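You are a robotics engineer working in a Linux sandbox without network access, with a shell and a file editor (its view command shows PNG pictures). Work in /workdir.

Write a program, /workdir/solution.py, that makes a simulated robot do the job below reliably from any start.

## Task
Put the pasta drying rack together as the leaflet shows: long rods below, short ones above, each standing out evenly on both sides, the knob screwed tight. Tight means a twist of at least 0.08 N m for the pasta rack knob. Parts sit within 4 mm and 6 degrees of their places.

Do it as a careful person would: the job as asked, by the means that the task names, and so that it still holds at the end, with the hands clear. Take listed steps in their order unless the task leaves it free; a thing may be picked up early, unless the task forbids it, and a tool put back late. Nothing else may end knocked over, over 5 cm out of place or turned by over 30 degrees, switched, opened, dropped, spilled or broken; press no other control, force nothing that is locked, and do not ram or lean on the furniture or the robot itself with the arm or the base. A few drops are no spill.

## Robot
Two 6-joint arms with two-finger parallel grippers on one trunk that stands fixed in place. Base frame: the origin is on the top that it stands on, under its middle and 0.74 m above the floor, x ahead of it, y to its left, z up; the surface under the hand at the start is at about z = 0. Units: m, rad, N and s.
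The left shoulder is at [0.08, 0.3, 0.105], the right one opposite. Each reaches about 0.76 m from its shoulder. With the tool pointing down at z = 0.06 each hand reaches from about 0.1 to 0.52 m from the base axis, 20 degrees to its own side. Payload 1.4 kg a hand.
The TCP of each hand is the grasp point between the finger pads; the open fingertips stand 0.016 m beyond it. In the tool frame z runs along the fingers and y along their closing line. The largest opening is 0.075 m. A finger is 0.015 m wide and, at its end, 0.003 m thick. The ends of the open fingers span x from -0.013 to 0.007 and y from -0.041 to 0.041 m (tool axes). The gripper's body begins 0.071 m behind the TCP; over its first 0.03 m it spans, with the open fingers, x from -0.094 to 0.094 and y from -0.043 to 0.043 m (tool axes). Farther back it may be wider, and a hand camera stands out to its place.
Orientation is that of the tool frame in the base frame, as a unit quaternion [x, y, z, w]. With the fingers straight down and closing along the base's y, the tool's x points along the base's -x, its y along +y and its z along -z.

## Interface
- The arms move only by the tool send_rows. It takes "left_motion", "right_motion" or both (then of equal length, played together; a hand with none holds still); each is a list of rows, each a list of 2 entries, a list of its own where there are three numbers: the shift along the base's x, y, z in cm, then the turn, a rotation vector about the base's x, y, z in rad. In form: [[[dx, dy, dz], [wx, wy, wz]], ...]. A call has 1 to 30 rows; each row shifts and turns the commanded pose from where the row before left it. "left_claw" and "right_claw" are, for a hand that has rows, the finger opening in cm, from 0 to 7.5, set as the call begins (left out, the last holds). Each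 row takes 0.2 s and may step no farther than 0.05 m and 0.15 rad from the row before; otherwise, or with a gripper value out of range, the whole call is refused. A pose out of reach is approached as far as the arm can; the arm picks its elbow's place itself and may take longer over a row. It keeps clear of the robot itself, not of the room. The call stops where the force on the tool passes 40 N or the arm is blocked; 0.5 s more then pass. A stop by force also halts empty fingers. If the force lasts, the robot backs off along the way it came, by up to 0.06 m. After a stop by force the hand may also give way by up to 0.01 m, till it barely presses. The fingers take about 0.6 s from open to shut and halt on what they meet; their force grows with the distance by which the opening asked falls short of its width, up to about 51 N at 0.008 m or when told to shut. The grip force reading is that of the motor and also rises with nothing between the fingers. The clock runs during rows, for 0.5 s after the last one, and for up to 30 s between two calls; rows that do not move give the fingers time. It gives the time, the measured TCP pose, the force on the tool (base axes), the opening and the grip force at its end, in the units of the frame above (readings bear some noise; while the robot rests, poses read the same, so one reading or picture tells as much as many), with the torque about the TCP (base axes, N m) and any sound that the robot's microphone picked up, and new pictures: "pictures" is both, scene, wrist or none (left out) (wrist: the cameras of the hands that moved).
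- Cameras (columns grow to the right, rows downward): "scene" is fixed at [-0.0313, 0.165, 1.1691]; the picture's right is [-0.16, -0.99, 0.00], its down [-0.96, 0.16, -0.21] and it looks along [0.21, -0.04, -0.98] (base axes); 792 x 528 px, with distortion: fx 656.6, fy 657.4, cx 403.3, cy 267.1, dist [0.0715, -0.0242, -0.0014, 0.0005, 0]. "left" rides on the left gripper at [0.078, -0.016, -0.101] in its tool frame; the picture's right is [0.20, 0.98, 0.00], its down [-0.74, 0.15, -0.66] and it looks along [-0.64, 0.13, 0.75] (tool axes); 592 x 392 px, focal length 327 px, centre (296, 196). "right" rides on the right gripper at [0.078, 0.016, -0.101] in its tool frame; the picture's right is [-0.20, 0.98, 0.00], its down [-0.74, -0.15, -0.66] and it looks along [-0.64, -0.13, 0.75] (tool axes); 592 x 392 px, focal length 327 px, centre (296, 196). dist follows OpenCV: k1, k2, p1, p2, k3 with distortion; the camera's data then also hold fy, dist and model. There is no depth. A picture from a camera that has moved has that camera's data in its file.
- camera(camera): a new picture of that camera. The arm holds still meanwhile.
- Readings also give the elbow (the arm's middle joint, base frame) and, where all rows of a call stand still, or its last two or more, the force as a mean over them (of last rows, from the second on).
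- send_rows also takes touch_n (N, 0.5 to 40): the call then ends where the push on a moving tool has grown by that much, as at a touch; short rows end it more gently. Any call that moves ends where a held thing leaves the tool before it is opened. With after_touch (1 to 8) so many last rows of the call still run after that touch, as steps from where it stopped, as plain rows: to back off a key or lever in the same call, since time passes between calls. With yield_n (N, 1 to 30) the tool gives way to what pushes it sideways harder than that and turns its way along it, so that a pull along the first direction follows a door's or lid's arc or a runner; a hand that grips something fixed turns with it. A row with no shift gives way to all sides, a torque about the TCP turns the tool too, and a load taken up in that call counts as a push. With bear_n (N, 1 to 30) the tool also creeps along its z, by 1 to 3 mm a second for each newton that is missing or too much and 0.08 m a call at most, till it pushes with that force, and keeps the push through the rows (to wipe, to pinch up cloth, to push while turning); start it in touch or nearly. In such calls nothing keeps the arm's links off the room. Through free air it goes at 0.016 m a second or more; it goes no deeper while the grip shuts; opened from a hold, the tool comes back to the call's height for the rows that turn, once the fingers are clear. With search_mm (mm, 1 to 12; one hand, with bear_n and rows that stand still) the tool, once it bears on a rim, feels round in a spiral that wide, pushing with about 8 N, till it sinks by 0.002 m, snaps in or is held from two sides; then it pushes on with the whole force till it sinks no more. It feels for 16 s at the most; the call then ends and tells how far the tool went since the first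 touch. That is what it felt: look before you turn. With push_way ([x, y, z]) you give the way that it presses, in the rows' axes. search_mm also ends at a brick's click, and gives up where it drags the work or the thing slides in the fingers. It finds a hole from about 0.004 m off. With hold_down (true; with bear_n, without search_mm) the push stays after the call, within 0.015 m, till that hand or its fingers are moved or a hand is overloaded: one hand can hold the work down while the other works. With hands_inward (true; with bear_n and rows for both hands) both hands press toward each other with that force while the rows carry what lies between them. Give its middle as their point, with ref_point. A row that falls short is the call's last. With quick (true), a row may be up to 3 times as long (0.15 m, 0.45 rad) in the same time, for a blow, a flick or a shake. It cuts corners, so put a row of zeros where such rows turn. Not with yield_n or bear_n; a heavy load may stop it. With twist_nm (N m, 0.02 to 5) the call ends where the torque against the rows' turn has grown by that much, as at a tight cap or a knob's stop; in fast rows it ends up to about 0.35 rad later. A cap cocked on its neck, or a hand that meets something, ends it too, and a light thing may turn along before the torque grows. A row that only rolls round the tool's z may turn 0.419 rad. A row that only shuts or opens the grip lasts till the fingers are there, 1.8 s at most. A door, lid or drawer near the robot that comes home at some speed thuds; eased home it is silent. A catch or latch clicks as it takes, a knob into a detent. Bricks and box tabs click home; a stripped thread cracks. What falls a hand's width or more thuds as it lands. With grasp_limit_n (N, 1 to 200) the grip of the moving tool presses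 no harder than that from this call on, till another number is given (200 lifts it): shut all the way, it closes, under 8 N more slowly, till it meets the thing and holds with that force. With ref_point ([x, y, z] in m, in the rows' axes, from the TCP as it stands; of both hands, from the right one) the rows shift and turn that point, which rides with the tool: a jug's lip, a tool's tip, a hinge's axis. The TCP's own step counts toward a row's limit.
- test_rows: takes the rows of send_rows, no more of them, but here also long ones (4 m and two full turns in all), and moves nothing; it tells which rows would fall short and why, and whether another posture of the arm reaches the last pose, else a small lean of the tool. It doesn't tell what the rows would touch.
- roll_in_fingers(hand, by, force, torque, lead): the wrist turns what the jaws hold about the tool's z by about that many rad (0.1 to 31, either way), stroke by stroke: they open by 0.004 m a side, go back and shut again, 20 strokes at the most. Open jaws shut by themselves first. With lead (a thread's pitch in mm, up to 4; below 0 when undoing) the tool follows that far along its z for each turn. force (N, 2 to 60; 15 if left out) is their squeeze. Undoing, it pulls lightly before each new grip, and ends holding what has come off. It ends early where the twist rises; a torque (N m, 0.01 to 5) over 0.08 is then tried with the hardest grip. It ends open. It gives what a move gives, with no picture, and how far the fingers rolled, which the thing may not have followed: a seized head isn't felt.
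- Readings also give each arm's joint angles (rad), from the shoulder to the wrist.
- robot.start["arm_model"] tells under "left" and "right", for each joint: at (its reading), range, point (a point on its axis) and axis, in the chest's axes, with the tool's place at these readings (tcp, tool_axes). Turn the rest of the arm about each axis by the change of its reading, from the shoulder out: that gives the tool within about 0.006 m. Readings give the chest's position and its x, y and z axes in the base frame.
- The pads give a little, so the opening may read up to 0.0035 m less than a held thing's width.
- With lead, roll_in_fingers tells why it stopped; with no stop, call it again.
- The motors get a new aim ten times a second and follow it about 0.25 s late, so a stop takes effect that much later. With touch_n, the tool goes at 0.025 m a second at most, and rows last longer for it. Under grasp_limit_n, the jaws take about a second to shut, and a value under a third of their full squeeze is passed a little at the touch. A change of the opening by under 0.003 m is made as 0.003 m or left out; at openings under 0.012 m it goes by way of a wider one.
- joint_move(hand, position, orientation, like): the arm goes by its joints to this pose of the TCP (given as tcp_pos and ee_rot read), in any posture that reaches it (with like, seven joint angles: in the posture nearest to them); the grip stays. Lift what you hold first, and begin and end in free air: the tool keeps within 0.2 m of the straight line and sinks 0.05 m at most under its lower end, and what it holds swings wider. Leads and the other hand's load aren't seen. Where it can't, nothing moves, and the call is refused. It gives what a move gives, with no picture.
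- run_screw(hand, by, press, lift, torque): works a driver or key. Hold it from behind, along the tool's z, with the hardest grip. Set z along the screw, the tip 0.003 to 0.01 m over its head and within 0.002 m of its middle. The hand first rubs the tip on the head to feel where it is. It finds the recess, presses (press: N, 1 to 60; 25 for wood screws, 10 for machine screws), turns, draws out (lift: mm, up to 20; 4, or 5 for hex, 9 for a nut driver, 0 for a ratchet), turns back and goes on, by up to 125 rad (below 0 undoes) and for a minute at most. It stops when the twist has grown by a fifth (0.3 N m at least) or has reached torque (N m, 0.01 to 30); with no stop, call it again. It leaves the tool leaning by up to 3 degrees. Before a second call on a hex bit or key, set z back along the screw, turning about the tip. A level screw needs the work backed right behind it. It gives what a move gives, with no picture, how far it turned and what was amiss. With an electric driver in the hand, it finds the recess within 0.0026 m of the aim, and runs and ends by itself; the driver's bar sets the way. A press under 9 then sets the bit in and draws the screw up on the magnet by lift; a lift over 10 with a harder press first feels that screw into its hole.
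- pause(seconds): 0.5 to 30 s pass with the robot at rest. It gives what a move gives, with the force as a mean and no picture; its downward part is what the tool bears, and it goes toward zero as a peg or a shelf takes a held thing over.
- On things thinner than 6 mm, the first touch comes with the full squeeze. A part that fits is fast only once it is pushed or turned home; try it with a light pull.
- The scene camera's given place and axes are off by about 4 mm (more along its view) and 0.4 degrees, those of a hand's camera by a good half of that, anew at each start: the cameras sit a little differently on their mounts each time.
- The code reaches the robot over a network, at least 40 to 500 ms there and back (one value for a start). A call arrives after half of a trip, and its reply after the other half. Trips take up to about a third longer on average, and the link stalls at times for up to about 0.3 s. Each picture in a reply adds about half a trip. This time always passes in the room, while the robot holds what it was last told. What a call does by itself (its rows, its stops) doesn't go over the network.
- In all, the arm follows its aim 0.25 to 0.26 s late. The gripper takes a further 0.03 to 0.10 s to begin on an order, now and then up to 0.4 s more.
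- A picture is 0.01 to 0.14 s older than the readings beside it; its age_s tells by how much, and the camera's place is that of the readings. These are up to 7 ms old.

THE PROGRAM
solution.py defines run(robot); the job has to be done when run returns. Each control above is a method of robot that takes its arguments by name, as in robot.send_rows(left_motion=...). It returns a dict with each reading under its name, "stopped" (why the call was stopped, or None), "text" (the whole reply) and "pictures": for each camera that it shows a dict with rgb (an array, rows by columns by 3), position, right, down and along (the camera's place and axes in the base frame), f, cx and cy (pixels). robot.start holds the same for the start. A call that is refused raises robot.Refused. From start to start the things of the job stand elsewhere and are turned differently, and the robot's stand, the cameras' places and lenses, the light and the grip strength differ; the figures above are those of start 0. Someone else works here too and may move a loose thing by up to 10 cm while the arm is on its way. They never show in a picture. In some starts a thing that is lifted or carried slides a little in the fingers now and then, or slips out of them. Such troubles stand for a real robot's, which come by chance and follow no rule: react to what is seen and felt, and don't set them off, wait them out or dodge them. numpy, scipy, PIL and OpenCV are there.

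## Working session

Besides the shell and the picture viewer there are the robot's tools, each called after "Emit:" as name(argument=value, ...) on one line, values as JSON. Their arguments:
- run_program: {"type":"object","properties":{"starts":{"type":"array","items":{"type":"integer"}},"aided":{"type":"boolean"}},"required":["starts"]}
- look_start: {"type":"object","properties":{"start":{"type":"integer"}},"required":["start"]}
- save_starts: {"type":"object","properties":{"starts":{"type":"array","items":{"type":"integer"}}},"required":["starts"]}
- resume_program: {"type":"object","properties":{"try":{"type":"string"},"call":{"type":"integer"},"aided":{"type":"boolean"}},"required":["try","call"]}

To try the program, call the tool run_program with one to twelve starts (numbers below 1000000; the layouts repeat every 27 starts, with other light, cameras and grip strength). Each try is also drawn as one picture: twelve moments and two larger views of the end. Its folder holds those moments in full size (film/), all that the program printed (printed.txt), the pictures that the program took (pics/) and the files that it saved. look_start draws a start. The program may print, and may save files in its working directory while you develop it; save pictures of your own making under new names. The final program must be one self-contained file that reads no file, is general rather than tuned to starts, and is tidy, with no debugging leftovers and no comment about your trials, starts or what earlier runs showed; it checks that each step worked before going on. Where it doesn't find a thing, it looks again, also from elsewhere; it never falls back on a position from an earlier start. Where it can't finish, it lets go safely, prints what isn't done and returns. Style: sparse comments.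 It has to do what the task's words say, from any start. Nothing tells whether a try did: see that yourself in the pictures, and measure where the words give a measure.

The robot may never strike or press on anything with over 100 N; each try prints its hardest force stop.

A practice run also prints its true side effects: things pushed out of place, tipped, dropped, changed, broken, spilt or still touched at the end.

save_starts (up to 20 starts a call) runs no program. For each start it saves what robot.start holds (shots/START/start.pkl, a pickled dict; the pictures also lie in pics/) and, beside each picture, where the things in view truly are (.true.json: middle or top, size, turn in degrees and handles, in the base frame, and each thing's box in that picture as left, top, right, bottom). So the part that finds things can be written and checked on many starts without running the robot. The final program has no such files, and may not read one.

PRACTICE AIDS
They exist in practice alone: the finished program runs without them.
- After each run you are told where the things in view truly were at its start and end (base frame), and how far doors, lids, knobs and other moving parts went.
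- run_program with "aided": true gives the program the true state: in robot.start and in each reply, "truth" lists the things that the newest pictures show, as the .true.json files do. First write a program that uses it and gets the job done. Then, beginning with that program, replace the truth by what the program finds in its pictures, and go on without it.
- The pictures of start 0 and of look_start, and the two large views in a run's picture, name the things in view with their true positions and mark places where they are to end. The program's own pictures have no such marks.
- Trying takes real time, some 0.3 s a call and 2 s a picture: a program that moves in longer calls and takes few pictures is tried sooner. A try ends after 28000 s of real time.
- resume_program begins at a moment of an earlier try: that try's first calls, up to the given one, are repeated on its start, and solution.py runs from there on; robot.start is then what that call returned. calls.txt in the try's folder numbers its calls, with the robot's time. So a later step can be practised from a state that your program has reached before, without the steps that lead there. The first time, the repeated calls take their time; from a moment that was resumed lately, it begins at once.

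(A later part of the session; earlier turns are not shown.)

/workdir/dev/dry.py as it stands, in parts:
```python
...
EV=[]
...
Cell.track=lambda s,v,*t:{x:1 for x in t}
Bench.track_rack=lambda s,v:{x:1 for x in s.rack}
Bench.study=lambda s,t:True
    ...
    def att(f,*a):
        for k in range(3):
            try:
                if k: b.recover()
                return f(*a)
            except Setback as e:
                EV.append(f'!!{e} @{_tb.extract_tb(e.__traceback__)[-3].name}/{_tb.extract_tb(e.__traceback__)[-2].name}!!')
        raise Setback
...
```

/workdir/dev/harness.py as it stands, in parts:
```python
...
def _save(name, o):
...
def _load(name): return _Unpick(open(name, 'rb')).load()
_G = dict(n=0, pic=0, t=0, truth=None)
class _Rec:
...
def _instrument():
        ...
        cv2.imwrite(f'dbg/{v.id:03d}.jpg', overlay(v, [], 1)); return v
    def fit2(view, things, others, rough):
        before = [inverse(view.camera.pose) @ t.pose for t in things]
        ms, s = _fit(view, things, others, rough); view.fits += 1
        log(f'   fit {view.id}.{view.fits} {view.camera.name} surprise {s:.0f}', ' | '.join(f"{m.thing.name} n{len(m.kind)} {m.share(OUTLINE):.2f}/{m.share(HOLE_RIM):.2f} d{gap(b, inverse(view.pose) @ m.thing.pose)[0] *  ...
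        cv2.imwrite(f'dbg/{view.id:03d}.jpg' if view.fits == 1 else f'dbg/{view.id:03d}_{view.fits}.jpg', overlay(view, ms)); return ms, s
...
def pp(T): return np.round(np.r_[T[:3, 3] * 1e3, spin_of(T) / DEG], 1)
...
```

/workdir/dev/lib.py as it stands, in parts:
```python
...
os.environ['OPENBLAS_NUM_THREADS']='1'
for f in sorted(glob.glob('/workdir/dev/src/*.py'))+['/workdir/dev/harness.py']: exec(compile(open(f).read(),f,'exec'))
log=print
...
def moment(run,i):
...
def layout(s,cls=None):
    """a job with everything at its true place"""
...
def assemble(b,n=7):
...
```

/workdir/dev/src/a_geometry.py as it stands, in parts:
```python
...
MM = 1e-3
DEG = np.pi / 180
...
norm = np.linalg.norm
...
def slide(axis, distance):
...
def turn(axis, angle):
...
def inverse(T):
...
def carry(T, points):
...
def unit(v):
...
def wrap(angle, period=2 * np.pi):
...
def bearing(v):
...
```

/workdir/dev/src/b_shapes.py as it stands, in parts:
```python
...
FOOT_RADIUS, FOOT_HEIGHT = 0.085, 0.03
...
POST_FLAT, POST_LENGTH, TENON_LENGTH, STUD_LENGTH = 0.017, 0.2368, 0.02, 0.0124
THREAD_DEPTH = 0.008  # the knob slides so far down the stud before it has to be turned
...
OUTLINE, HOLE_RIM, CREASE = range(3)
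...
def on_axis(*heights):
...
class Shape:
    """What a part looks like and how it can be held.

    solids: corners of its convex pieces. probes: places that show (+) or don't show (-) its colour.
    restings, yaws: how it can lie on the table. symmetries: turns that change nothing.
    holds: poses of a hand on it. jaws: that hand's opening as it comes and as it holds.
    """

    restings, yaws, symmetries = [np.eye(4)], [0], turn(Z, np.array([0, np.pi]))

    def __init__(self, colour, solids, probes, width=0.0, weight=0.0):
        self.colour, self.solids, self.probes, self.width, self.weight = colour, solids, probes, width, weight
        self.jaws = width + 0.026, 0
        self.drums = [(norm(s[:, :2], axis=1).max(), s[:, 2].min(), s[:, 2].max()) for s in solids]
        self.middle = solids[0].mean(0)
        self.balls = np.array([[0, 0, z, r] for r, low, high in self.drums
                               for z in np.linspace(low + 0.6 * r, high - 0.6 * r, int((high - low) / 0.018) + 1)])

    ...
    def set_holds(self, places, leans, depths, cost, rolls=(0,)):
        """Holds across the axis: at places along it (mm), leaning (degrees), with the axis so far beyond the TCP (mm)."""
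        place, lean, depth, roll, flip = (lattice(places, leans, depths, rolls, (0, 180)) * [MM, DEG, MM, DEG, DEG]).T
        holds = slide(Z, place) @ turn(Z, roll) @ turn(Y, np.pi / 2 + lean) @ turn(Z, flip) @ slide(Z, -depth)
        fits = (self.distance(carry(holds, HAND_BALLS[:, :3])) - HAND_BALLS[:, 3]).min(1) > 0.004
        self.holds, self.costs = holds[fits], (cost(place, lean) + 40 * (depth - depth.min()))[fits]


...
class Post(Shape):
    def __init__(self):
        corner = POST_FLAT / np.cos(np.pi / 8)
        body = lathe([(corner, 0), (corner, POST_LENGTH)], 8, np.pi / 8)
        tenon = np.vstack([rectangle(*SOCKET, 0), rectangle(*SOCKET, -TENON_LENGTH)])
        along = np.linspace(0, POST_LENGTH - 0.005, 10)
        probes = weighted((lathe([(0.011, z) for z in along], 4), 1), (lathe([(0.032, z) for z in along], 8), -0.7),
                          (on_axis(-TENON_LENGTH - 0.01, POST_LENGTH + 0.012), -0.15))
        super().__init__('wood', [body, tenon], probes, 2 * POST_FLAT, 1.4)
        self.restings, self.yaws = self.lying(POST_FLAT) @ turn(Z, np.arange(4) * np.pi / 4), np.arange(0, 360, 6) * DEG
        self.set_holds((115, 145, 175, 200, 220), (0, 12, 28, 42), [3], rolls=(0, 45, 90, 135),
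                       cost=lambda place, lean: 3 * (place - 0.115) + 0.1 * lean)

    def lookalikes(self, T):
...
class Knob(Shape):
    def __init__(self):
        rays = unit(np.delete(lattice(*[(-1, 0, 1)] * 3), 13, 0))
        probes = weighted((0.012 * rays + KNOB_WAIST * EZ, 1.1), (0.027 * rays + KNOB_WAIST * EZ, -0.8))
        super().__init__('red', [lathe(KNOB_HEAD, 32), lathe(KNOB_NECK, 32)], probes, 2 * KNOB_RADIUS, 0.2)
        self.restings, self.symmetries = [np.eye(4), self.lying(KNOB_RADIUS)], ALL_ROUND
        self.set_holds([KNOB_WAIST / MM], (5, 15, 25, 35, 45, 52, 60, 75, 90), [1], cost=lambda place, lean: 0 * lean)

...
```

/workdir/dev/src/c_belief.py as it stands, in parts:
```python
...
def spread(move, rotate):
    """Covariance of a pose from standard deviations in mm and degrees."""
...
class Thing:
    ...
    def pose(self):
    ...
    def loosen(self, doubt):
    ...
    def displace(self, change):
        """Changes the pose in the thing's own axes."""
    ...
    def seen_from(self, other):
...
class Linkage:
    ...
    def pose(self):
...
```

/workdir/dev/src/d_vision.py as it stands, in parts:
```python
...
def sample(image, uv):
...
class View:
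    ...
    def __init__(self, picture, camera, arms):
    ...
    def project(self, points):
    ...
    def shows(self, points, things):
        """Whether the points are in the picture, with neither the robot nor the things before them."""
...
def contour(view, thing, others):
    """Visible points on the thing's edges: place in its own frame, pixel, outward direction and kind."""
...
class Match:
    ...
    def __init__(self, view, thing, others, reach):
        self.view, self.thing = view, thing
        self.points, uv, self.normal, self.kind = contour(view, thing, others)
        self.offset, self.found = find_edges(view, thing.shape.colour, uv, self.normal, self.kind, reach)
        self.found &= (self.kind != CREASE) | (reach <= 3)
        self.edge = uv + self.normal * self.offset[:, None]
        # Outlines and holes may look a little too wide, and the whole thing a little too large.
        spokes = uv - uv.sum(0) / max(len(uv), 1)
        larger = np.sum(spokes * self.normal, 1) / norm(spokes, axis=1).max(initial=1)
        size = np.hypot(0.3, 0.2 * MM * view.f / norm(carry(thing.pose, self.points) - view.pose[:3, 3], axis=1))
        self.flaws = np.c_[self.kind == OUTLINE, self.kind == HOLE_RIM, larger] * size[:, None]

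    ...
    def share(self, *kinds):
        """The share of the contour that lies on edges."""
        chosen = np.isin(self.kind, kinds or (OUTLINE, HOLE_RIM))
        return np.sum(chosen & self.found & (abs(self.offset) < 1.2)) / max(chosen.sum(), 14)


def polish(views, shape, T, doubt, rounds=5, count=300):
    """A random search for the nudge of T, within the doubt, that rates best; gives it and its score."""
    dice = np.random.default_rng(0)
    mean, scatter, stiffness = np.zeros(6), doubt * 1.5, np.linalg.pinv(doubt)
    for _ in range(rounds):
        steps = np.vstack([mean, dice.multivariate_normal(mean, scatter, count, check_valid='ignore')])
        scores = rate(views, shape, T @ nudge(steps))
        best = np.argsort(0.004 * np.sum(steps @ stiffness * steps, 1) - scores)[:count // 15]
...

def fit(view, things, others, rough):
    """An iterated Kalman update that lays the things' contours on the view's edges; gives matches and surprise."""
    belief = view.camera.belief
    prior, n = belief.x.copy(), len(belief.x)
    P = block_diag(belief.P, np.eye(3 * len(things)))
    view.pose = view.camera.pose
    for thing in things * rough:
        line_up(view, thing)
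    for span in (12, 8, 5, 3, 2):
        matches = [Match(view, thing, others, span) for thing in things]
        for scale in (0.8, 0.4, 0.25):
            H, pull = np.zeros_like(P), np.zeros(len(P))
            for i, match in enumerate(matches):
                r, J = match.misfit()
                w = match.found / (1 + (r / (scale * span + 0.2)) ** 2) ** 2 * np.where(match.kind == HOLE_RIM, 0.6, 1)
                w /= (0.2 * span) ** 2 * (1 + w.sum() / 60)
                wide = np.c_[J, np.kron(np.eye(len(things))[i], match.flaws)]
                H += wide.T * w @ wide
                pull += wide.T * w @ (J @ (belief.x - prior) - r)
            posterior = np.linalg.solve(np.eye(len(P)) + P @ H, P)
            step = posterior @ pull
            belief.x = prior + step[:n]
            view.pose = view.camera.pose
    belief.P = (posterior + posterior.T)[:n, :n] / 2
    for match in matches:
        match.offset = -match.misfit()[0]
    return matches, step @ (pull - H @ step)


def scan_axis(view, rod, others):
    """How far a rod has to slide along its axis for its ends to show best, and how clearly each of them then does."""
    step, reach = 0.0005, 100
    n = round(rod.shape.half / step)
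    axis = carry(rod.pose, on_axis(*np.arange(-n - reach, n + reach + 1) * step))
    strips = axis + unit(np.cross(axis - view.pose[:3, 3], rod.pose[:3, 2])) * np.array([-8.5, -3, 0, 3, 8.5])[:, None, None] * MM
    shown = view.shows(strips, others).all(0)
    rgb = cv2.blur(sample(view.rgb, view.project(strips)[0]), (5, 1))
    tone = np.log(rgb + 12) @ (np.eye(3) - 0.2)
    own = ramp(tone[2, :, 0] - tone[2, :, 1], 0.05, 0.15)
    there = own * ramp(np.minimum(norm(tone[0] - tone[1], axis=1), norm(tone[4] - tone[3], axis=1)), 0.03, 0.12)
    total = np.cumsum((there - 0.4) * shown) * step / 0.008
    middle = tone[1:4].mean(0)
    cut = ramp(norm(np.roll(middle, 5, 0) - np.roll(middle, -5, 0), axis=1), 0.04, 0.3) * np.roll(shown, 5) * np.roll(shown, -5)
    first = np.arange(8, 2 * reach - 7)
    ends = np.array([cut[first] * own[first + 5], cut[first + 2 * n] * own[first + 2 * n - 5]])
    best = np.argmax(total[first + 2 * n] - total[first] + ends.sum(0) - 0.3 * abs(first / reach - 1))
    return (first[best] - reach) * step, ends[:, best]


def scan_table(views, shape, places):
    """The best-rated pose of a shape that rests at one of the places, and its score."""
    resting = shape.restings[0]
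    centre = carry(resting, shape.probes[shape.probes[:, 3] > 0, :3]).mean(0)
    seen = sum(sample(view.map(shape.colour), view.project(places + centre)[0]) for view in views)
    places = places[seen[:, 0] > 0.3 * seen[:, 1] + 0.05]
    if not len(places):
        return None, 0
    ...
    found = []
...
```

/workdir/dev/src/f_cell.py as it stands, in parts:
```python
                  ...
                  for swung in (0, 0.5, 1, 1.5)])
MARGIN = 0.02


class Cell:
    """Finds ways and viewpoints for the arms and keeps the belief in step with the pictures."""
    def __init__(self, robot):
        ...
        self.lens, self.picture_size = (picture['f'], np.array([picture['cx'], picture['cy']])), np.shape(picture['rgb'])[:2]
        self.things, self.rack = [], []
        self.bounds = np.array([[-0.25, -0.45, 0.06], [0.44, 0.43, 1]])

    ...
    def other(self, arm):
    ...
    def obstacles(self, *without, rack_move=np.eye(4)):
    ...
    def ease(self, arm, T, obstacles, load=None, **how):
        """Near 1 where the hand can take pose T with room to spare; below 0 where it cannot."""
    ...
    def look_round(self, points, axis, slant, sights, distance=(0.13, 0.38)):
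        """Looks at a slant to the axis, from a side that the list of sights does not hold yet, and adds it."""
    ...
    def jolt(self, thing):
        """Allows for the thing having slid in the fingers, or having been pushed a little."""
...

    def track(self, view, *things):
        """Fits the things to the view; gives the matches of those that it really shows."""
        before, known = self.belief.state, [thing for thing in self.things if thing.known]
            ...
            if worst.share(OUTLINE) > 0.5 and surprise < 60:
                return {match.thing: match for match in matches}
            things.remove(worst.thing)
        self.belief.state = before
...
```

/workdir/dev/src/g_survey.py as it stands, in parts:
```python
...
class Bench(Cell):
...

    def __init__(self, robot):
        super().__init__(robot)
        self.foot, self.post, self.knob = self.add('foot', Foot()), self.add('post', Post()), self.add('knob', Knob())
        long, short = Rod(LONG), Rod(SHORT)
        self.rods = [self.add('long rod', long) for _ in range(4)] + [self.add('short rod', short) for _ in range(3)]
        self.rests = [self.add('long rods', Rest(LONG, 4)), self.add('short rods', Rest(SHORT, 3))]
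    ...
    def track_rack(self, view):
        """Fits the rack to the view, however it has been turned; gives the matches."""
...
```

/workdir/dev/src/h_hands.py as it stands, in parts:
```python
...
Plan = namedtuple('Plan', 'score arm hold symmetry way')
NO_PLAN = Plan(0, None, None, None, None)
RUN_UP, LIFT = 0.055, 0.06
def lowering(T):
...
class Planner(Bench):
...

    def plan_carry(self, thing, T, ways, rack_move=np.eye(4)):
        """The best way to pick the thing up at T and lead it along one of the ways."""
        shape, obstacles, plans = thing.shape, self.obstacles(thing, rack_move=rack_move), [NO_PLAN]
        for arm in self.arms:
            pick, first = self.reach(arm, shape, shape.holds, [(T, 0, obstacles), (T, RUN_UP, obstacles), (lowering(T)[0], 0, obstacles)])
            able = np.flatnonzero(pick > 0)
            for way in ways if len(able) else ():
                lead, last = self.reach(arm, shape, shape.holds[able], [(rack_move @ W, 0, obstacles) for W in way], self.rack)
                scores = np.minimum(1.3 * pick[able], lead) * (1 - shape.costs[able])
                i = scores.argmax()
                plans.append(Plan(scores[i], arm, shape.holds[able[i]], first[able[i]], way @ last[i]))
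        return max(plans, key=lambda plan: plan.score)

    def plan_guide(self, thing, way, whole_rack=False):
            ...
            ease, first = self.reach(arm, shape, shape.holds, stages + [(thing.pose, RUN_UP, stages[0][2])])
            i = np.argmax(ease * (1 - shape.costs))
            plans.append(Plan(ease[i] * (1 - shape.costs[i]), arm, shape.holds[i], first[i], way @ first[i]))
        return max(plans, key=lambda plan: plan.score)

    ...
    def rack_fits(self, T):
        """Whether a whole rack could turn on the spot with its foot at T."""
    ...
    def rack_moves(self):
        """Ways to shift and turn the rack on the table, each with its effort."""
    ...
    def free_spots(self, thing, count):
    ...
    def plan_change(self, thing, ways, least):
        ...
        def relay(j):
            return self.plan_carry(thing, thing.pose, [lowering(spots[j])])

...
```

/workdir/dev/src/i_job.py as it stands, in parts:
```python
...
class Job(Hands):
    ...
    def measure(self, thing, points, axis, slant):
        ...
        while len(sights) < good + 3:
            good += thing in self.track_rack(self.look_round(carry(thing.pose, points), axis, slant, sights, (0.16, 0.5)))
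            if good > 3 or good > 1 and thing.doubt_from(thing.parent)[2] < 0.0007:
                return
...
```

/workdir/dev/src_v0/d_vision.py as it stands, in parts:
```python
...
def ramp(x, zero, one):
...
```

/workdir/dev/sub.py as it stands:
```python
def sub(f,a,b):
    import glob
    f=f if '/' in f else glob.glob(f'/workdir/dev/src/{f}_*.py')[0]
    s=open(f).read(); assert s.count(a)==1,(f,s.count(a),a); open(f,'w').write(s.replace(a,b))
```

View /workdir/dev/v.png

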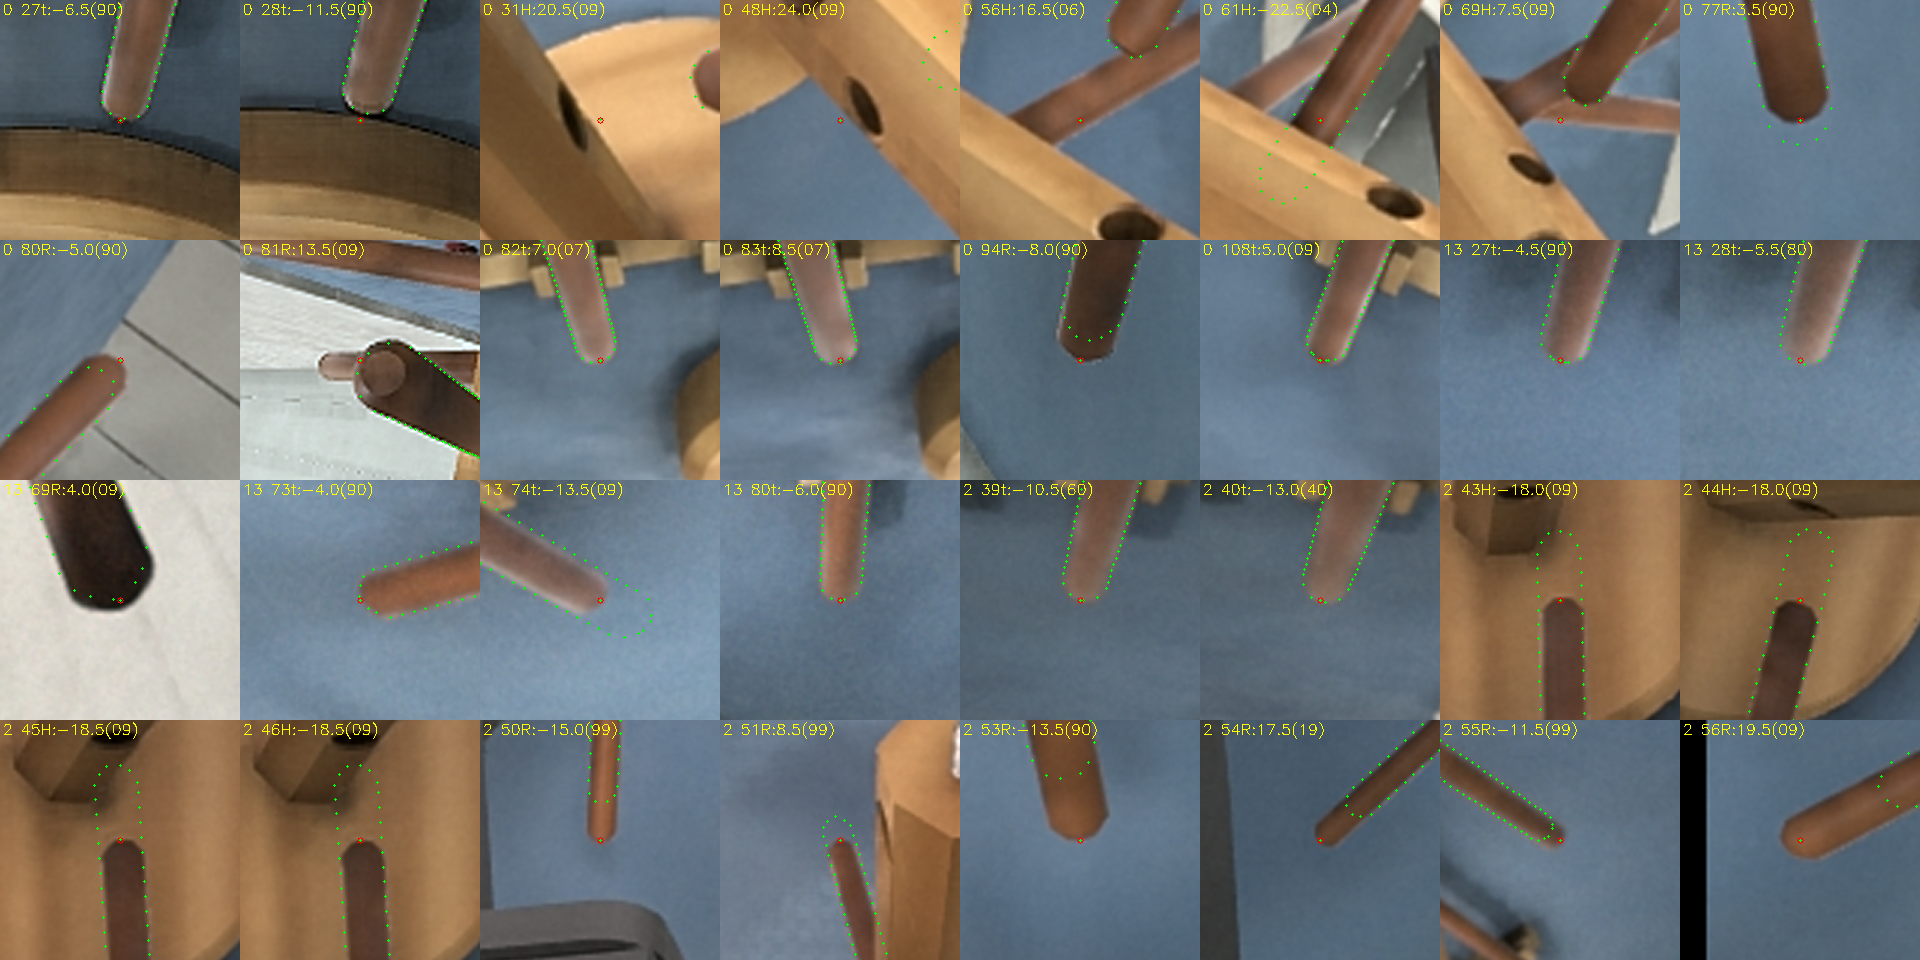

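```bash
cd /workdir && python - <<'E'
exec(open('dev/sub.py').read())
s=open('dev/src/d_vision.py').read()
a=s.index('def scan_axis'); b=s.index('def scan_table')
s=s[:a]+'''def scan_axis(view, rod, others):
    """How far a rod has to slide along its axis to match the stripe that it makes in the view."""
    step, reach = 0.0005, 100
    n = round(rod.shape.half / step)
    axis = carry(rod.pose, on_axis(*np.arange(-n - reach, n + reach + 1) * step))
    lines = axis + unit(np.cross(axis - view.pose[:3, 3], rod.pose[:3, 2])) * np.array([-8.5, -3, 0, 3, 8.5])[:, None, None] * MM
    shown = view.shows(lines, [other for other in others if other is not rod]).all(0)
    tone = np.log(cv2.blur(sample(view.rgb, view.project(lines)[0]), (5, 1)) + 12) @ (np.eye(3) - 0.2)
    core = tone[1:4].mean(0)
    own = ramp(core[:, 0] - core[:, 1], 0.05, 0.15)
    stripe = own * ramp(np.minimum(norm(tone[0] - tone[1], axis=1), norm(tone[4] - tone[3], axis=1)), 0.03, 0.12)
    cut = ramp(norm(np.roll(core, 5, 0) - np.roll(core, -5, 0), axis=1), 0.05, 0.3) * np.roll(shown, 5) * np.roll(shown, -5)
    total = np.cumsum((stripe - 0.4) * shown - cut) * step / 0.008
    first = np.arange(8, 2 * reach - 7)
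    last = first + 2 * n
    scores = total[last - 5] - total[first + 5] + cut[first] * own[first + 5] + cut[last] * own[last - 5]
    return (first[np.argmax(scores - 0.3 * abs(first / reach - 1))] - reach) * step


'''+s[b:]
open('dev/src/d_vision.py','w').write(s)
sub('d','''        return np.sum(chosen & self.found & (abs(self.offset) < 1.2)) / max(chosen.sum(), 14)
''','''        return np.sum(chosen & self.found & (abs(self.offset) < 1.2)) / max(chosen.sum(), 14)

    def ends(self):
        """The same for what tells the place along the thing's axis."""
        if not isinstance(self.thing.shape, Rod):
            return self.share()
        inside = self.thing.shape.half - abs(self.points[:, 2])
        weights = (inside < 0.015) + 2 * (inside < 0.003)
        return np.sum(weights * self.found * (abs(self.offset) < 1.2)) / max(weights.sum(), 12)
''')
sub('d','def fit(view, things, others, rough):','def fit(view, things, others, rough=False, spans=(12, 8, 5, 3, 2)):')
sub('d','for span in (12, 8, 5, 3, 2):','for span in spans:')
sub('f','''                return {match.thing: match for match in matches}
''','''                return {match.thing: self.check_ends(match, known) for match in matches}
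''')
sub('f','''    def track(self, view, *things):
''','''    def check_ends(self, match, known):
        """A rod's sides fit anywhere along its axis, so for the one at hand the likeliest other place is tried too."""
        view, rod, before = match.view, match.thing, self.belief.state
        if rod is self.at_hand and isinstance(rod.shape, Rod) and match.ends() < 0.9:
            rod.displace(slide(Z, scan_axis(view, rod, known)))
            rod.loosen(spread([0, 0, 3], 0))
            (other,), _ = fit(view, [rod], known, spans=(4, 3, 2))
            if other.ends() > max(0.7, match.ends() + 0.1):
                return other
            self.belief.state = before
            view.pose = view.camera.pose
        return match

    def track(self, view, *things):
''')
sub('f','''        self.things, self.rack = [], []
''','''        self.things, self.rack, self.at_hand = [], [], None
''')
sub('i','''    def __init__(self, robot):
        super().__init__(robot)
        self.at_hand = None

''','')
sub('dev/harness.py','def fit2(view, things, others, rough):','def fit2(view, things, others, *a, **k):')
sub('dev/harness.py','_fit(view, things, others, rough)','_fit(view, things, others, *a, **k)')
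sub('dev/harness.py','''{m.share(HOLE_RIM):.2f} d''','''{m.ends() if isinstance(m.thing.shape, Rod) else m.share(HOLE_RIM):.2f} d''')
E
cat > dev/t24.py <<'E'
exec(open('/workdir/dev/lib.py').read())
ims=[]
_ce=Cell.check_ends
def ce(s,m,k):
    T=m.thing.pose; r=_ce(s,m,k)
    if m.thing is s.at_hand: _G['r']=((inverse(T)@m.thing.pose)[2,3],m.ends(),r.ends())
    return r
Cell.check_ends=ce
for run in sorted(glob.glob('runs/026_*')):
    out=[]
    for f in sorted(glob.glob(run+'/dbg/*.pkl')):
        i=int(f[-7:-4]); job=_load(f)[0]
        if not job.at_hand or 'rod' not in job.at_hand.name: continue
        job,v,o=moment(run,i); job.belief.things=job.things; r=job.at_hand
        seen=job.track(v,*dict.fromkeys([r,*job.rack]))
        if r not in seen: continue
        s,a,b=_G['r']
        st='H' if r.parent in job.arms and r.parent is not v.camera.parent else 'h' if r.parent in job.arms else 'R' if r in job.rack else 't'
        if st!='h' or s: out.append(f'{i}{st}({a*9:.0f})'+(f'>{s*1e3:.1f}({b*9:.0f})' if s else ''))
    print(run,' '.join(out))
E
python dev/t24.py; python dev/show.py 026_start7 3 1 $(ls runs/026_start7/dbg/*.pkl | tail -3 | sed 's/.*\///;s/.pkl//'); tail -12 runs/026_start7/log.txt | cut -c1-150
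```

```text
runs/026_start0 27t(8) 28t(8) 31H(9) 32H(6) 33H(9) 34H(9) 36H(0) 38R(9) 39R(8)>-0.5(9) 40t(9) 41t(9) 44H(8)>-0.2(9) 45H(5)>-0.5(8) 46H(5) 48H(0) 50R(9) 51R(8) 52t(9) 53t(9) 56H(9) 57H(6) 58H(8)>-0.5(9) 59H(9) 61H(0) 63R(9) 64R(7) 65t(8) 66t(8) 69H(9) 70H(9) 71H(9) 73H(0) 75R(9) 76R(9) 77R(2)>4.0(9) 78R(8) 79R(8) 80R(5)>-3.8(9) 81R(7) 82t(9) 83t(9) 86H(5)>-0.9(8) 87H(9) 88H(9) 90H(0) 92R(9) 93R(8)>0.1(9) 94R(3) 95R(9) 96R(8) 97R(6) 98R(8) 101t(8) 102t(8) 103t(9) 105t(9) 106t(8) 107t(8) 108t(8)
runs/026_start13 27t(7) 28t(8) 31H(9) 32H(9) 33H(8) 35H(8) 37R(9) 38R(8) 39t(7) 40t(7) 43H(9) 44H(7)>-0.2(9) 45H(9) 47H(3) 50H(9) 51H(9) 52H(7) 54H(0) 56R(8) 57R(7) 58t(8) 59t(9) 62H(9) 63H(8)>-0.3(9) 64H(8) 66H(0) 68R(8) 69R(5)>2.3(9) 73t(8) 74t(1)>-15.8(8) 75t(7) 79t(8) 80t(6)
runs/026_start2 39t(8) 40t(8) 43H(3)>-18.2(8) 44H(0)>-18.7(9) 45H(1)>-19.1(9) 46H(1)>-19.3(9) 48H(0) 50R(3)>-15.2(9) 51R(2)>11.4(8) 53R(3) 54R(4)>16.4(9) 55R(2)>-10.8(8) 56R(1)>21.5(7) 57R(3)>-11.8(9) 58R(2)>18.5(9) 59R(2)>-11.0(9) 61R(3)>-11.5(9)
runs/026_start7 
[61 175s]    fit 24.2 left surprise 11 foot n150 0.34/1.00 d1.8
[61 175s]    fit 24.3 left surprise 5 foot n149 0.41/1.00 d1.8
[61 175s]    fit 24.4 left surprise 5 foot n150 0.41/1.00 d1.8
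[61 175s]    fit 24.5 left surprise 5 foot n150 0.41/1.00 d1.8
[61 175s]    fit 24.6 left surprise 5 foot n149 0.41/1.00 d1.8
[61 175s] SETBACK the foot is not where it was seen @ attempt/fit_post/fetch/guide/take 
      TRUTH foot(198,2,15 y59 t0) post(517,-246,17 y-150 t90) knob(293,-435,16 y43 t0)
[61 175s] recover 
[61 175s] release left
[63 177s]   !! {'left hand out of reach, approached as far as the arm can': 'row 1 (row 1: joint 6 at its end (1 is at the shoulder); short by 0.011 m
[63 177s] SETBACK the left arm stopped: out of reach @ release/glide/follow/drive/send 
      TRUTH foot(198,2,15 y59 t0) post(517,-246,17 y-150 t90) knob(293,-435,16 y43 t0)
```

View /workdir/dev/v.png

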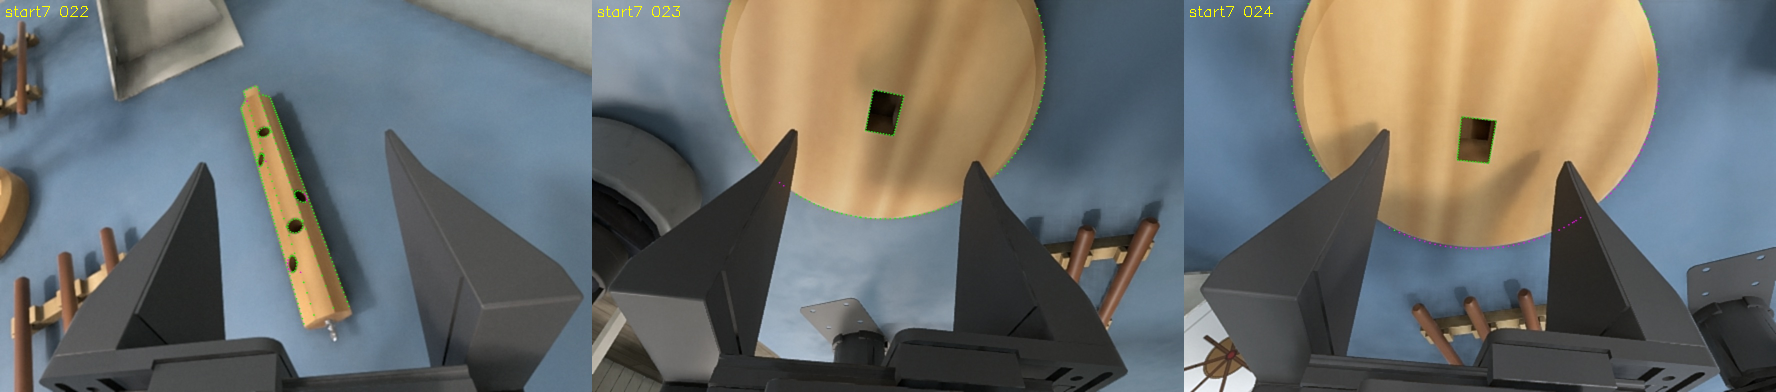

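```bash
cd /workdir && python - <<'E'
exec(open('dev/sub.py').read())
s=open('dev/src/f_cell.py').read()
a=s.index('    def check_ends')
s=s[:a]+'''    def track(self, view, *things):
        """Fits the things to the view; gives the matches of those that it really shows."""
        before, known = self.belief.state, [thing for thing in self.things if thing.known]
        view.pose = view.camera.pose
        things = [thing for thing in things if np.sum(contour(view, thing, known)[3] == OUTLINE) > 8]
        rod = self.at_hand if self.at_hand and isinstance(self.at_hand.shape, Rod) else None

        def attempt(rough=False, jolted=None, slid=0):
            self.belief.state = before
            if jolted:
                self.jolt(jolted)
            if slid:
                rod.displace(slide(Z, slid))
                rod.loosen(spread([0, 0, 2 + abs(slid) / MM / 2], 0))
            matches, surprise = fit(view, things, known, rough)
            merit = sum(match.share() + 0.4 * (match.thing is rod) * match.ends() for match in matches)
            return Guess(merit - surprise / 200 - 0.15 * bool(jolted) - 0.05 * bool(slid), dict(zip(things, matches)),
                         min(matches, key=lambda match: match.share(OUTLINE)), surprise, jolted, self.belief.state)

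        def adopt(*guesses):
            guess = max(guesses, key=lambda guess: guess.merit)
            self.belief.state = guess.state
            view.pose = view.camera.pose
            return guess

        while things:
            best = adopt(attempt(True), attempt())
            if best.worst.share() < 0.7 or best.surprise > 30:
                best = adopt(best, attempt(True, best.worst.thing))
            if rod in things and best.matches[rod].ends() < 0.8:
                slid = scan_axis(view, rod, known) + (self.belief.x - before[0])[rod.slot][2]
                best = adopt(best, attempt(False, best.jolted, slid))
            if best.worst.share(OUTLINE) > 0.5 and best.surprise < 60:
                return best.matches
            things.remove(best.worst.thing)
        self.belief.state = before
        view.pose = view.camera.pose
        return {}
'''
s=s.replace("MARGIN = 0.02\n","MARGIN = 0.02\nGuess = namedtuple('Guess', 'merit matches worst surprise jolted state')\n")
open('dev/src/f_cell.py','w').write(s+'\n\n')
sub('d','def fit(view, things, others, rough=False, spans=(12, 8, 5, 3, 2)):','def fit(view, things, others, rough):')
sub('d','for span in spans:','for span in (12, 8, 5, 3, 2):')
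sub('d','''        self.flaws = np.c_''','''        self.slack = 0.7 + 1.5 * size
        self.flaws = np.c_''')
sub('d','chosen & self.found & (abs(self.offset) < 1.2))','chosen & self.found & (abs(self.offset) < self.slack))')
sub('d','self.found * (abs(self.offset) < 1.2))','self.found * (abs(self.offset) < self.slack))')
sub('i','''            good += thing in self.track_rack(self.look_round(carry(thing.pose, points), axis, slant, sights, (0.16, 0.5)))
''','''            match = self.track_rack(self.look_round(carry(thing.pose, points), axis, slant, sights, (0.16, 0.5))).get(thing)
            good += bool(match and match.ends() > 0.65)
''')
E
cat > dev/t24.py <<'E'
exec(open('/workdir/dev/lib.py').read())
for run in sorted(glob.glob('runs/026_*')):
    out=[]
    for f in sorted(glob.glob(run+'/dbg/*.pkl')):
        i=int(f[-7:-4]); job=_load(f)[0]
        if not job.at_hand or 'rod' not in job.at_hand.name: continue
        job,v,o=moment(run,i); job.belief.things=job.things; r=job.at_hand; T=r.seen_from(r.parent)
        seen=job.track(v,*dict.fromkeys([r,*job.rack]))
        if r not in seen: continue
        s=(inverse(T)@r.seen_from(r.parent))[2,3]
        st='H' if r.parent in job.arms and r.parent is not v.camera.parent else 'h' if r.parent in job.arms else 'R' if r in job.rack else 't'
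        if st in 'HR' or abs(s)>0.003: out.append(f'{i}{st}:{s*1e3:.0f}({seen[r].ends()*9:.0f})')
    print(run,' '.join(out))
E
python dev/t24.py
```

```text
Traceback (most recent call last):
  File "/workdir/dev/t24.py", line 7, in <module>
    job,v,o=moment(run,i); job.belief.things=job.things; r=job.at_hand; T=r.seen_from(r.parent)
                                                                          ~~~~~~~~~~~^^^^^^^^^^
  File "/workdir/dev/src/c_belief.py", line 97, in seen_from
    return inverse(other.pose) @ self.pose
                   ^^^^^^^^^^
AttributeError: 'NoneType' object has no attribute 'pose'
```

```bash
cd /workdir && sed -i 's/T=r.seen_from(r.parent)/L=lambda:r.local@nudge(job.belief.x[r.slot]); T=L()/; s/inverse(T)@r.seen_from(r.parent)/inverse(T)@L()/' dev/t24.py && python dev/t24.py
```

```text
runs/026_start0 31H:-1(9) 32H:0(8) 33H:-0(9) 34H:-0(9) 36H:-0(0) 38R:-0(9) 39R:0(8) 44H:-1(8) 45H:1(5) 46H:0(5) 48H:22(4) 50R:-1(9) 51R:-1(8) 56H:3(9) 57H:0(6) 58H:0(9) 59H:-0(9) 61H:0(0) 62h:-6(2) 63R:-2(9) 64R:-1(8) 69H:4(9) 70H:0(9) 71H:0(9) 73H:0(0) 75R:0(9) 76R:2(9) 77R:4(9) 78R:0(8) 79R:-0(8) 80R:-4(9) 81R:0(8) 86H:1(9) 87H:-0(9) 88H:-0(9) 90H:-0(0) 92R:1(9) 93R:-0(9) 94R:-6(9) 95R:-1(9) 96R:0(8) 97R:0(6) 98R:0(8)
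runs/026_start13 31H:-4(9) 32H:-1(9) 33H:-0(8) 35H:-2(8) 37R:-3(9) 38R:-2(8) 43H:-0(9) 44H:0(7) 45H:0(9) 47H:-0(3) 50H:-1(9) 51H:0(9) 52H:-0(7) 54H:32(4) 55h:-3(4) 56R:-2(8) 57R:-1(7) 62H:2(9) 63H:1(9) 64H:0(8) 66H:0(0) 68R:-1(8) 69R:3(9) 80t:4(6)
runs/026_start2 43H:-6(8) 44H:-20(9) 45H:-19(9) 46H:-19(9) 48H:0(0) 50R:-18(9) 51R:13(9) 53R:-13(8) 54R:19(9) 55R:-11(8) 56R:22(6) 57R:-12(9) 58R:21(9) 59R:-11(9) 60R:-36(4) 61R:-11(9)
runs/026_start7 
```

```bash
cd /workdir && python - <<'E'
exec(open('dev/sub.py').read())
sub('f','''                slid = scan_axis(view, rod, known) + (self.belief.x - before[0])[rod.slot][2]
                best = adopt(best, attempt(False, best.jolted, slid))
''','''                moved = attempt(False, best.jolted, scan_axis(view, rod, known) + (self.belief.x - before[0])[rod.slot][2])
                best = adopt(best, moved) if moved.matches[rod].ends() > 0.65 else adopt(best)
''')
E
cat > dev/t25.py <<'E'
exec(open('/workdir/dev/lib.py').read())
for n in (1,19,22,23,2,5,12,13,16):
    b=layout(n); post=b.post; sh=post.shape; obs=b.obstacles(post); T=post.pose
    out=[]
    for arm in b.arms:
        pick,_=b.reach(arm,sh,sh.holds,[(T,0,obs),(T,RUN_UP,obs),(lowering(T)[0],0,obs)])
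        way=b.foot.pose@slide(Z,FOOT_HEIGHT+np.array([0.045,0.02,0]))
        lead,_=b.reach(arm,sh,sh.holds,[(W,0,obs) for W in way],b.rack)
        out.append(f'{arm.name} pick {pick.max():.2f} n{(pick>0).sum()} lead {lead.max():.2f} n{(lead>0).sum()}')
    moves=b.rack_moves(); spots=b.free_spots(post,100)
    print(n,'foot',pp(b.foot.pose)[[0,1,5]],'post',np.round(carry(T,sh.middle),3),round(bearing(T[:3,2])/DEG),*out,'fits',b.rack_fits(b.foot.pose),'moves',len(moves),'min effort',min([m[0] for m in moves],default=None),'spots',len(spots))
E
python dev/t25.py
```

```text
1 foot [217. 146. 161.] post [ 0.555 -0.116  0.017] -80 left pick -0.16 n0 lead 0.97 n31 right pick -0.10 n0 lead 0.99 n45 fits False moves 126 min effort 0.36 spots 100
19 foot [377.  41.  31.] post [ 0.54  -0.226  0.017] -73 left pick -1.18 n0 lead 1.00 n57 right pick -0.01 n0 lead 1.00 n51 fits True moves 182 min effort 0.0 spots 100
22 foot [ 390. -264.  -66.] post [ 0.431 -0.558  0.017] -74 left pick -1.18 n0 lead 1.00 n21 right pick -0.08 n0 lead 1.00 n48 fits True moves 148 min effort 0.0 spots 100
23 foot [ 262. -274.  -78.] post [ 0.486 -0.571  0.017] -60 left pick -1.18 n0 lead 0.99 n31 right pick -0.76 n0 lead 0.93 n22 fits False moves 119 min effort 0.72 spots 100
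2 foot [256.  55. -67.] post [ 0.479 -0.242  0.017] -64 left pick -1.18 n0 lead 1.00 n46 right pick 0.75 n10 lead 1.00 n57 fits True moves 201 min effort 0.0 spots 100
5 foot [ 246.  -85. -124.] post [ 0.465 -0.353  0.017] -86 left pick -1.18 n0 lead 1.00 n53 right pick 0.75 n16 lead 1.00 n57 fits True moves 81 min effort 0.0 spots 100
12 foot [393. 245. 178.] post [ 0.401 -0.09   0.017] -88 left pick -0.74 n0 lead 1.00 n55 right pick 0.79 n37 lead 1.00 n24 fits True moves 108 min effort 0.0 spots 100
13 foot [263. -21. 178.] post [ 0.442 -0.306  0.017] -78 left pick -1.18 n0 lead 1.00 n56 right pick 0.75 n19 lead 1.00 n59 fits True moves 168 min effort 0.0 spots 100
16 foot [275.  41.   4.] post [ 0.49  -0.118  0.017] -116 left pick -0.15 n0 lead 1.00 n61 right pick 0.72 n16 lead 1.00 n62 fits True moves 212 min effort 0.0 spots 100
```

```bash
cd /workdir && cat > dev/t26.py <<'E'
exec(open('/workdir/dev/lib.py').read())
for n in (7,0,18):
    b=layout(n); assemble(b); b.rack+=[b.post]+b.rods; k=b.knob; sh=k.shape; obs=b.obstacles(k); T=k.pose
    top = POST_LENGTH + STUD_LENGTH
    way = b.post.pose@slide(Z, top - np.array([-0.025, THREAD_DEPTH, THREAD_DEPTH, THREAD_DEPTH])) @ turn(Z, np.array([0, 0, -30, -60]) * DEG)
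    print('lean',np.round(np.arcsin(-sh.holds[:,2,2])/DEG).astype(int),'xup',np.round(sh.holds[:,2,0],1))
    for arm in b.arms:
        pick,_=b.reach(arm,sh,sh.holds,[(T,0,obs),(T,RUN_UP,obs),(lowering(T)[0],0,obs)])
        lead,_=b.reach(arm,sh,sh.holds,[(W,0,obs) for W in way],b.rack)
        print(n,arm.name,'pick',np.round(pick,2),'\n        lead',np.round(lead,2))
E
python dev/t26.py
```

```text
lean [ 5  5 15 15 25 25 35 35 45 45 52 52 60 60 75 75 90 90] xup [-1.   1.  -1.   1.  -0.9  0.9 -0.8  0.8 -0.7  0.7 -0.6  0.6 -0.5  0.5 -0.3  0.3 -0.   0. ]
7 left pick [-1.18 -2.02 -1.18 -1.18 -1.18 -1.18 -1.18 -1.18 -1.18 -1.18 -1.18 -1.18 -1.18 -1.18 -1.18 -1.18 -1.18 -1.18] 
        lead [-0.23 -5.15  0.05 -4.39  0.54 -3.78  0.54 -3.42  0.61 -3.27  0.   -3.27 -1.26 -3.38 -2.99 -3.93 -3.69 -3.69]
7 right pick [-1.58 -0.09 -0.15 -0.1  -0.25 -0.06 -0.06 -0.46  0.12 -0.1   0.59  0.25  0.59  0.48  0.57  0.69  0.6   0.6 ] 
        lead [-0.03 -5.09  0.1  -4.38  0.63 -3.79  0.85 -3.38  0.72 -3.15 -0.08 -3.09 -1.42 -3.09 -2.94 -3.83 -3.67 -3.67]
lean [ 5  5 15 15 25 25 35 35 45 45 52 52 60 60 75 75 90 90] xup [-1.   1.  -1.   1.  -0.9  0.9 -0.8  0.8 -0.7  0.7 -0.6  0.6 -0.5  0.5 -0.3  0.3 -0.   0. ]
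0 left pick [-1.18 -1.18 -1.18 -1.18 -1.18 -1.18 -1.18 -1.18 -1.18 -1.18 -1.18 -1.18 -1.18 -1.18 -1.18 -1.18 -1.18 -1.18] 
        lead [ 0.19 -5.42  0.27 -4.93  0.17 -4.61  0.54 -4.31 -0.51 -3.94 -1.18 -3.7  -1.46 -3.48 -2.28 -3.22 -3.05 -3.05]
0 right pick [-0.02 -0.39 -0.26 -0.96 -0.53 -0.11 -0.24 -0.1   0.12 -0.05  0.59  0.25  0.59  0.64  0.57  0.69  0.6   0.6 ] 
        lead [-0.2  -5.12  0.05 -4.43  0.54 -3.86  0.64 -3.48  0.6  -3.29 -0.14 -3.25 -1.05 -3.27 -3.09 -3.45 -3.89 -3.89]
lean [ 5  5 15 15 25 25 35 35 45 45 52 52 60 60 75 75 90 90] xup [-1.   1.  -1.   1.  -0.9  0.9 -0.8  0.8 -0.7  0.7 -0.6  0.6 -0.5  0.5 -0.3  0.3 -0.   0. ]
18 left pick [-0.99 -2.14 -0.95 -1.18 -1.18 -1.18 -1.18 -1.18 -1.18 -1.18 -1.18 -1.18 -1.18 -1.18 -1.18 -1.18 -1.18 -1.18] 
        lead [-0.2  -5.43  0.05 -4.59  0.54 -4.01  0.85 -4.    0.71 -4.07 -0.38 -3.87 -1.92 -3.7  -2.57 -3.51 -3.36 -3.36]
18 right pick [-0.22 -0.22 -0.34 -0.33 -0.1  -0.21 -0.13 -0.17  0.12 -0.14  0.59  0.25  0.59  0.64  0.57  0.69  0.6   0.6 ] 
        lead [ 0.08 -5.32  0.52 -4.96  0.78 -4.57  0.54 -4.22 -0.13 -3.81 -1.18 -3.59 -1.52 -3.41 -2.29 -3.19 -3.06 -3.06]
```

```bash
cd /workdir && python - <<'E'
exec(open('dev/sub.py').read())
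sub('b','(5, 15, 25, 35, 45, 52, 60, 75, 90)','(5, 15, 25, 35, 45, 47, 52, 60, 75, 90)')
sub('b','''        self.set_holds((115, 145, 175, 200, 220), (0, 12, 28, 42), [3], rolls=(0, 45, 90, 135),
                       cost=lambda place, lean: 3 * (place - 0.115) + 0.1 * lean)
''','''        self.set_holds((115, 145, 175, 210), (-25, 0, 12, 28, 42), [3], rolls=range(0, 180, 15),
                       cost=lambda place, lean: 3 * (place - 0.115) + 0.1 * abs(lean))
        self.firm = abs(wrap(bearing(self.holds[:, :3, 1]), np.pi / 4)) < DEG
''')
sub('b','''        self.holds, self.costs = holds[fits], (cost(place, lean) + 40 * (depth - depth.min()))[fits]
''','''        self.holds, self.costs = holds[fits], (cost(place, lean) + 40 * (depth - depth.min()))[fits]
''')
sub('b','''    holds: poses of a hand on it. jaws: that hand's opening as it comes and as it holds.
''','''    holds: poses of a hand on it, of which only the firm ones do for fitting it. jaws: the opening before and in a hold.
''')
sub('b','''    restings, yaws, symmetries = [np.eye(4)], [0], turn(Z, np.array([0, np.pi]))
''','''    restings, yaws, symmetries, firm = [np.eye(4)], [0], turn(Z, np.array([0, np.pi])), True
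''')
sub('h','''    def plan_carry(self, thing, T, ways, rack_move=np.eye(4)):
        """The best way to pick the thing up at T and lead it along one of the ways."""
        shape, obstacles, plans = thing.shape, self.obstacles(thing, rack_move=rack_move), [NO_PLAN]
        for arm in self.arms:
            pick, first = self.reach(arm, shape, shape.holds, [(T, 0, obstacles), (T, RUN_UP, obstacles), (lowering(T)[0], 0, obstacles)])
            able = np.flatnonzero(pick > 0)
            for way in ways if len(able) else ():
                lead, last = self.reach(arm, shape, shape.holds[able], [(rack_move @ W, 0, obstacles) for W in way], self.rack)
                scores = np.minimum(1.3 * pick[able], lead) * (1 - shape.costs[able])
                i = scores.argmax()
                plans.append(Plan(scores[i], arm, shape.holds[able[i]], first[able[i]], way @ last[i]))
''','''    def plan_carry(self, thing, T, ways, rack_move=np.eye(4), rough=False):
        """The best way to pick the thing up at T and lead it along one of the ways."""
        shape, obstacles, plans = thing.shape, self.obstacles(thing, rack_move=rack_move), [NO_PLAN]
        worth = (1 - shape.costs) * np.where(shape.firm, 1, 0.5 * rough)
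        holds, worth = shape.holds[worth > 0], worth[worth > 0]
        for arm in self.arms:
            pick, first = self.reach(arm, shape, holds, [(T, 0, obstacles), (T, RUN_UP, obstacles), (lowering(T)[0], 0, obstacles)])
            able = np.flatnonzero(pick > 0)
            for way in ways if len(able) else ():
                lead, last = self.reach(arm, shape, holds[able], [(rack_move @ W, 0, obstacles) for W in way], self.rack)
                scores = np.minimum(1.3 * pick[able], lead) * worth[able]
                i = scores.argmax()
                plans.append(Plan(scores[i], arm, holds[able[i]], first[able[i]], way @ last[i]))
''')
sub('h','''            i = np.argmax(ease * (1 - shape.costs))
            plans.append(Plan(ease[i] * (1 - shape.costs[i]), arm, shape.holds[i], first[i], way @ first[i]))
''','''            scores = ease * (1 - shape.costs) * shape.firm
            i = scores.argmax()
            plans.append(Plan(scores[i], arm, shape.holds[i], first[i], way @ first[i]))
''')
sub('h','[lowering(spots[j])])','[lowering(spots[j])], rough=True)')
sub('dev/dry.py','''                EV.append(f'!!{e}''','''                if not k: _save(f'/tmp/fail{n}.pkl',b)
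                EV.append(f'!!{e}''')
sub('dev/dry.py','Bench.track_rack=lambda s,v:{x:1 for x in s.rack}','class M: ends=lambda s:1\nBench.track_rack=lambda s,v:{x:M() for x in s.rack}')
sub('dev/dry.py','for k in range(3)','for k in range(int(os.environ.get("TRIES",1)))')
E
(python dev/dry.py 1 19 10 17 > /tmp/dryA.txt 2>&1 &) ; python dev/dry.py 22 23 12 26 24 > /tmp/dryB.txt 2>&1; cat /tmp/dryA.txt /tmp/dryB.txt
```

```text
1 <f 7cm 50> pR4 LAY pR84 lL65 lL30 <p 0cm 25> lL85 lL36 sR79 sR40 sR68 kR74 LAY kL36 orbit90l | sim 734 pics 124 cpu 31
19 pR45 LAY pR82 lL59 lL85 lL72 lL40 sR82 sR81 sR83 kR63 LAY kL16 orbit104r | sim 634 pics 116 cpu 42
10 pR90 lL67 <p 0cm 75> lL80 <p 0cm 25> lL71 <p 0cm 50> lL66 sR79 sL34 sR47 kR15 LAY !!the left arm cannot get out of the way @move/make_room!! FAILED | sim 641 pics 110 cpu 50
22 !!no hand can bring the post to its place @att/fit_post!! FAILED | sim 0 pics 0 cpu 5
23 <f 11cm 50> pR38 LAY pR88 lR42 lL81 lR46 <p 0cm 25> lL67 sR66 sR48 <p 0cm 50> sR72 kR36 orbit90r | sim 790 pics 124 cpu 34
12 pR34 <p 0cm 50> lL74 <p 0cm 50> lL58 lL88 lL47 sR74 !!no place to look from @present/look_round!! FAILED | sim 440 pics 71 cpu 35
26 pR90 lL84 lL72 <p 3cm 25> lL66 lL84 sR74 sR72 !!the left arm cannot get out of the way @move/make_room!! FAILED | sim 430 pics 78 cpu 38
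24 pR84 lL84 <p 0cm 50> lL76 <p 3cm 50> lL82 lL31 sR57 sL72 sL64 kL35 orbit76l | sim 712 pics 116 cpu 29
```

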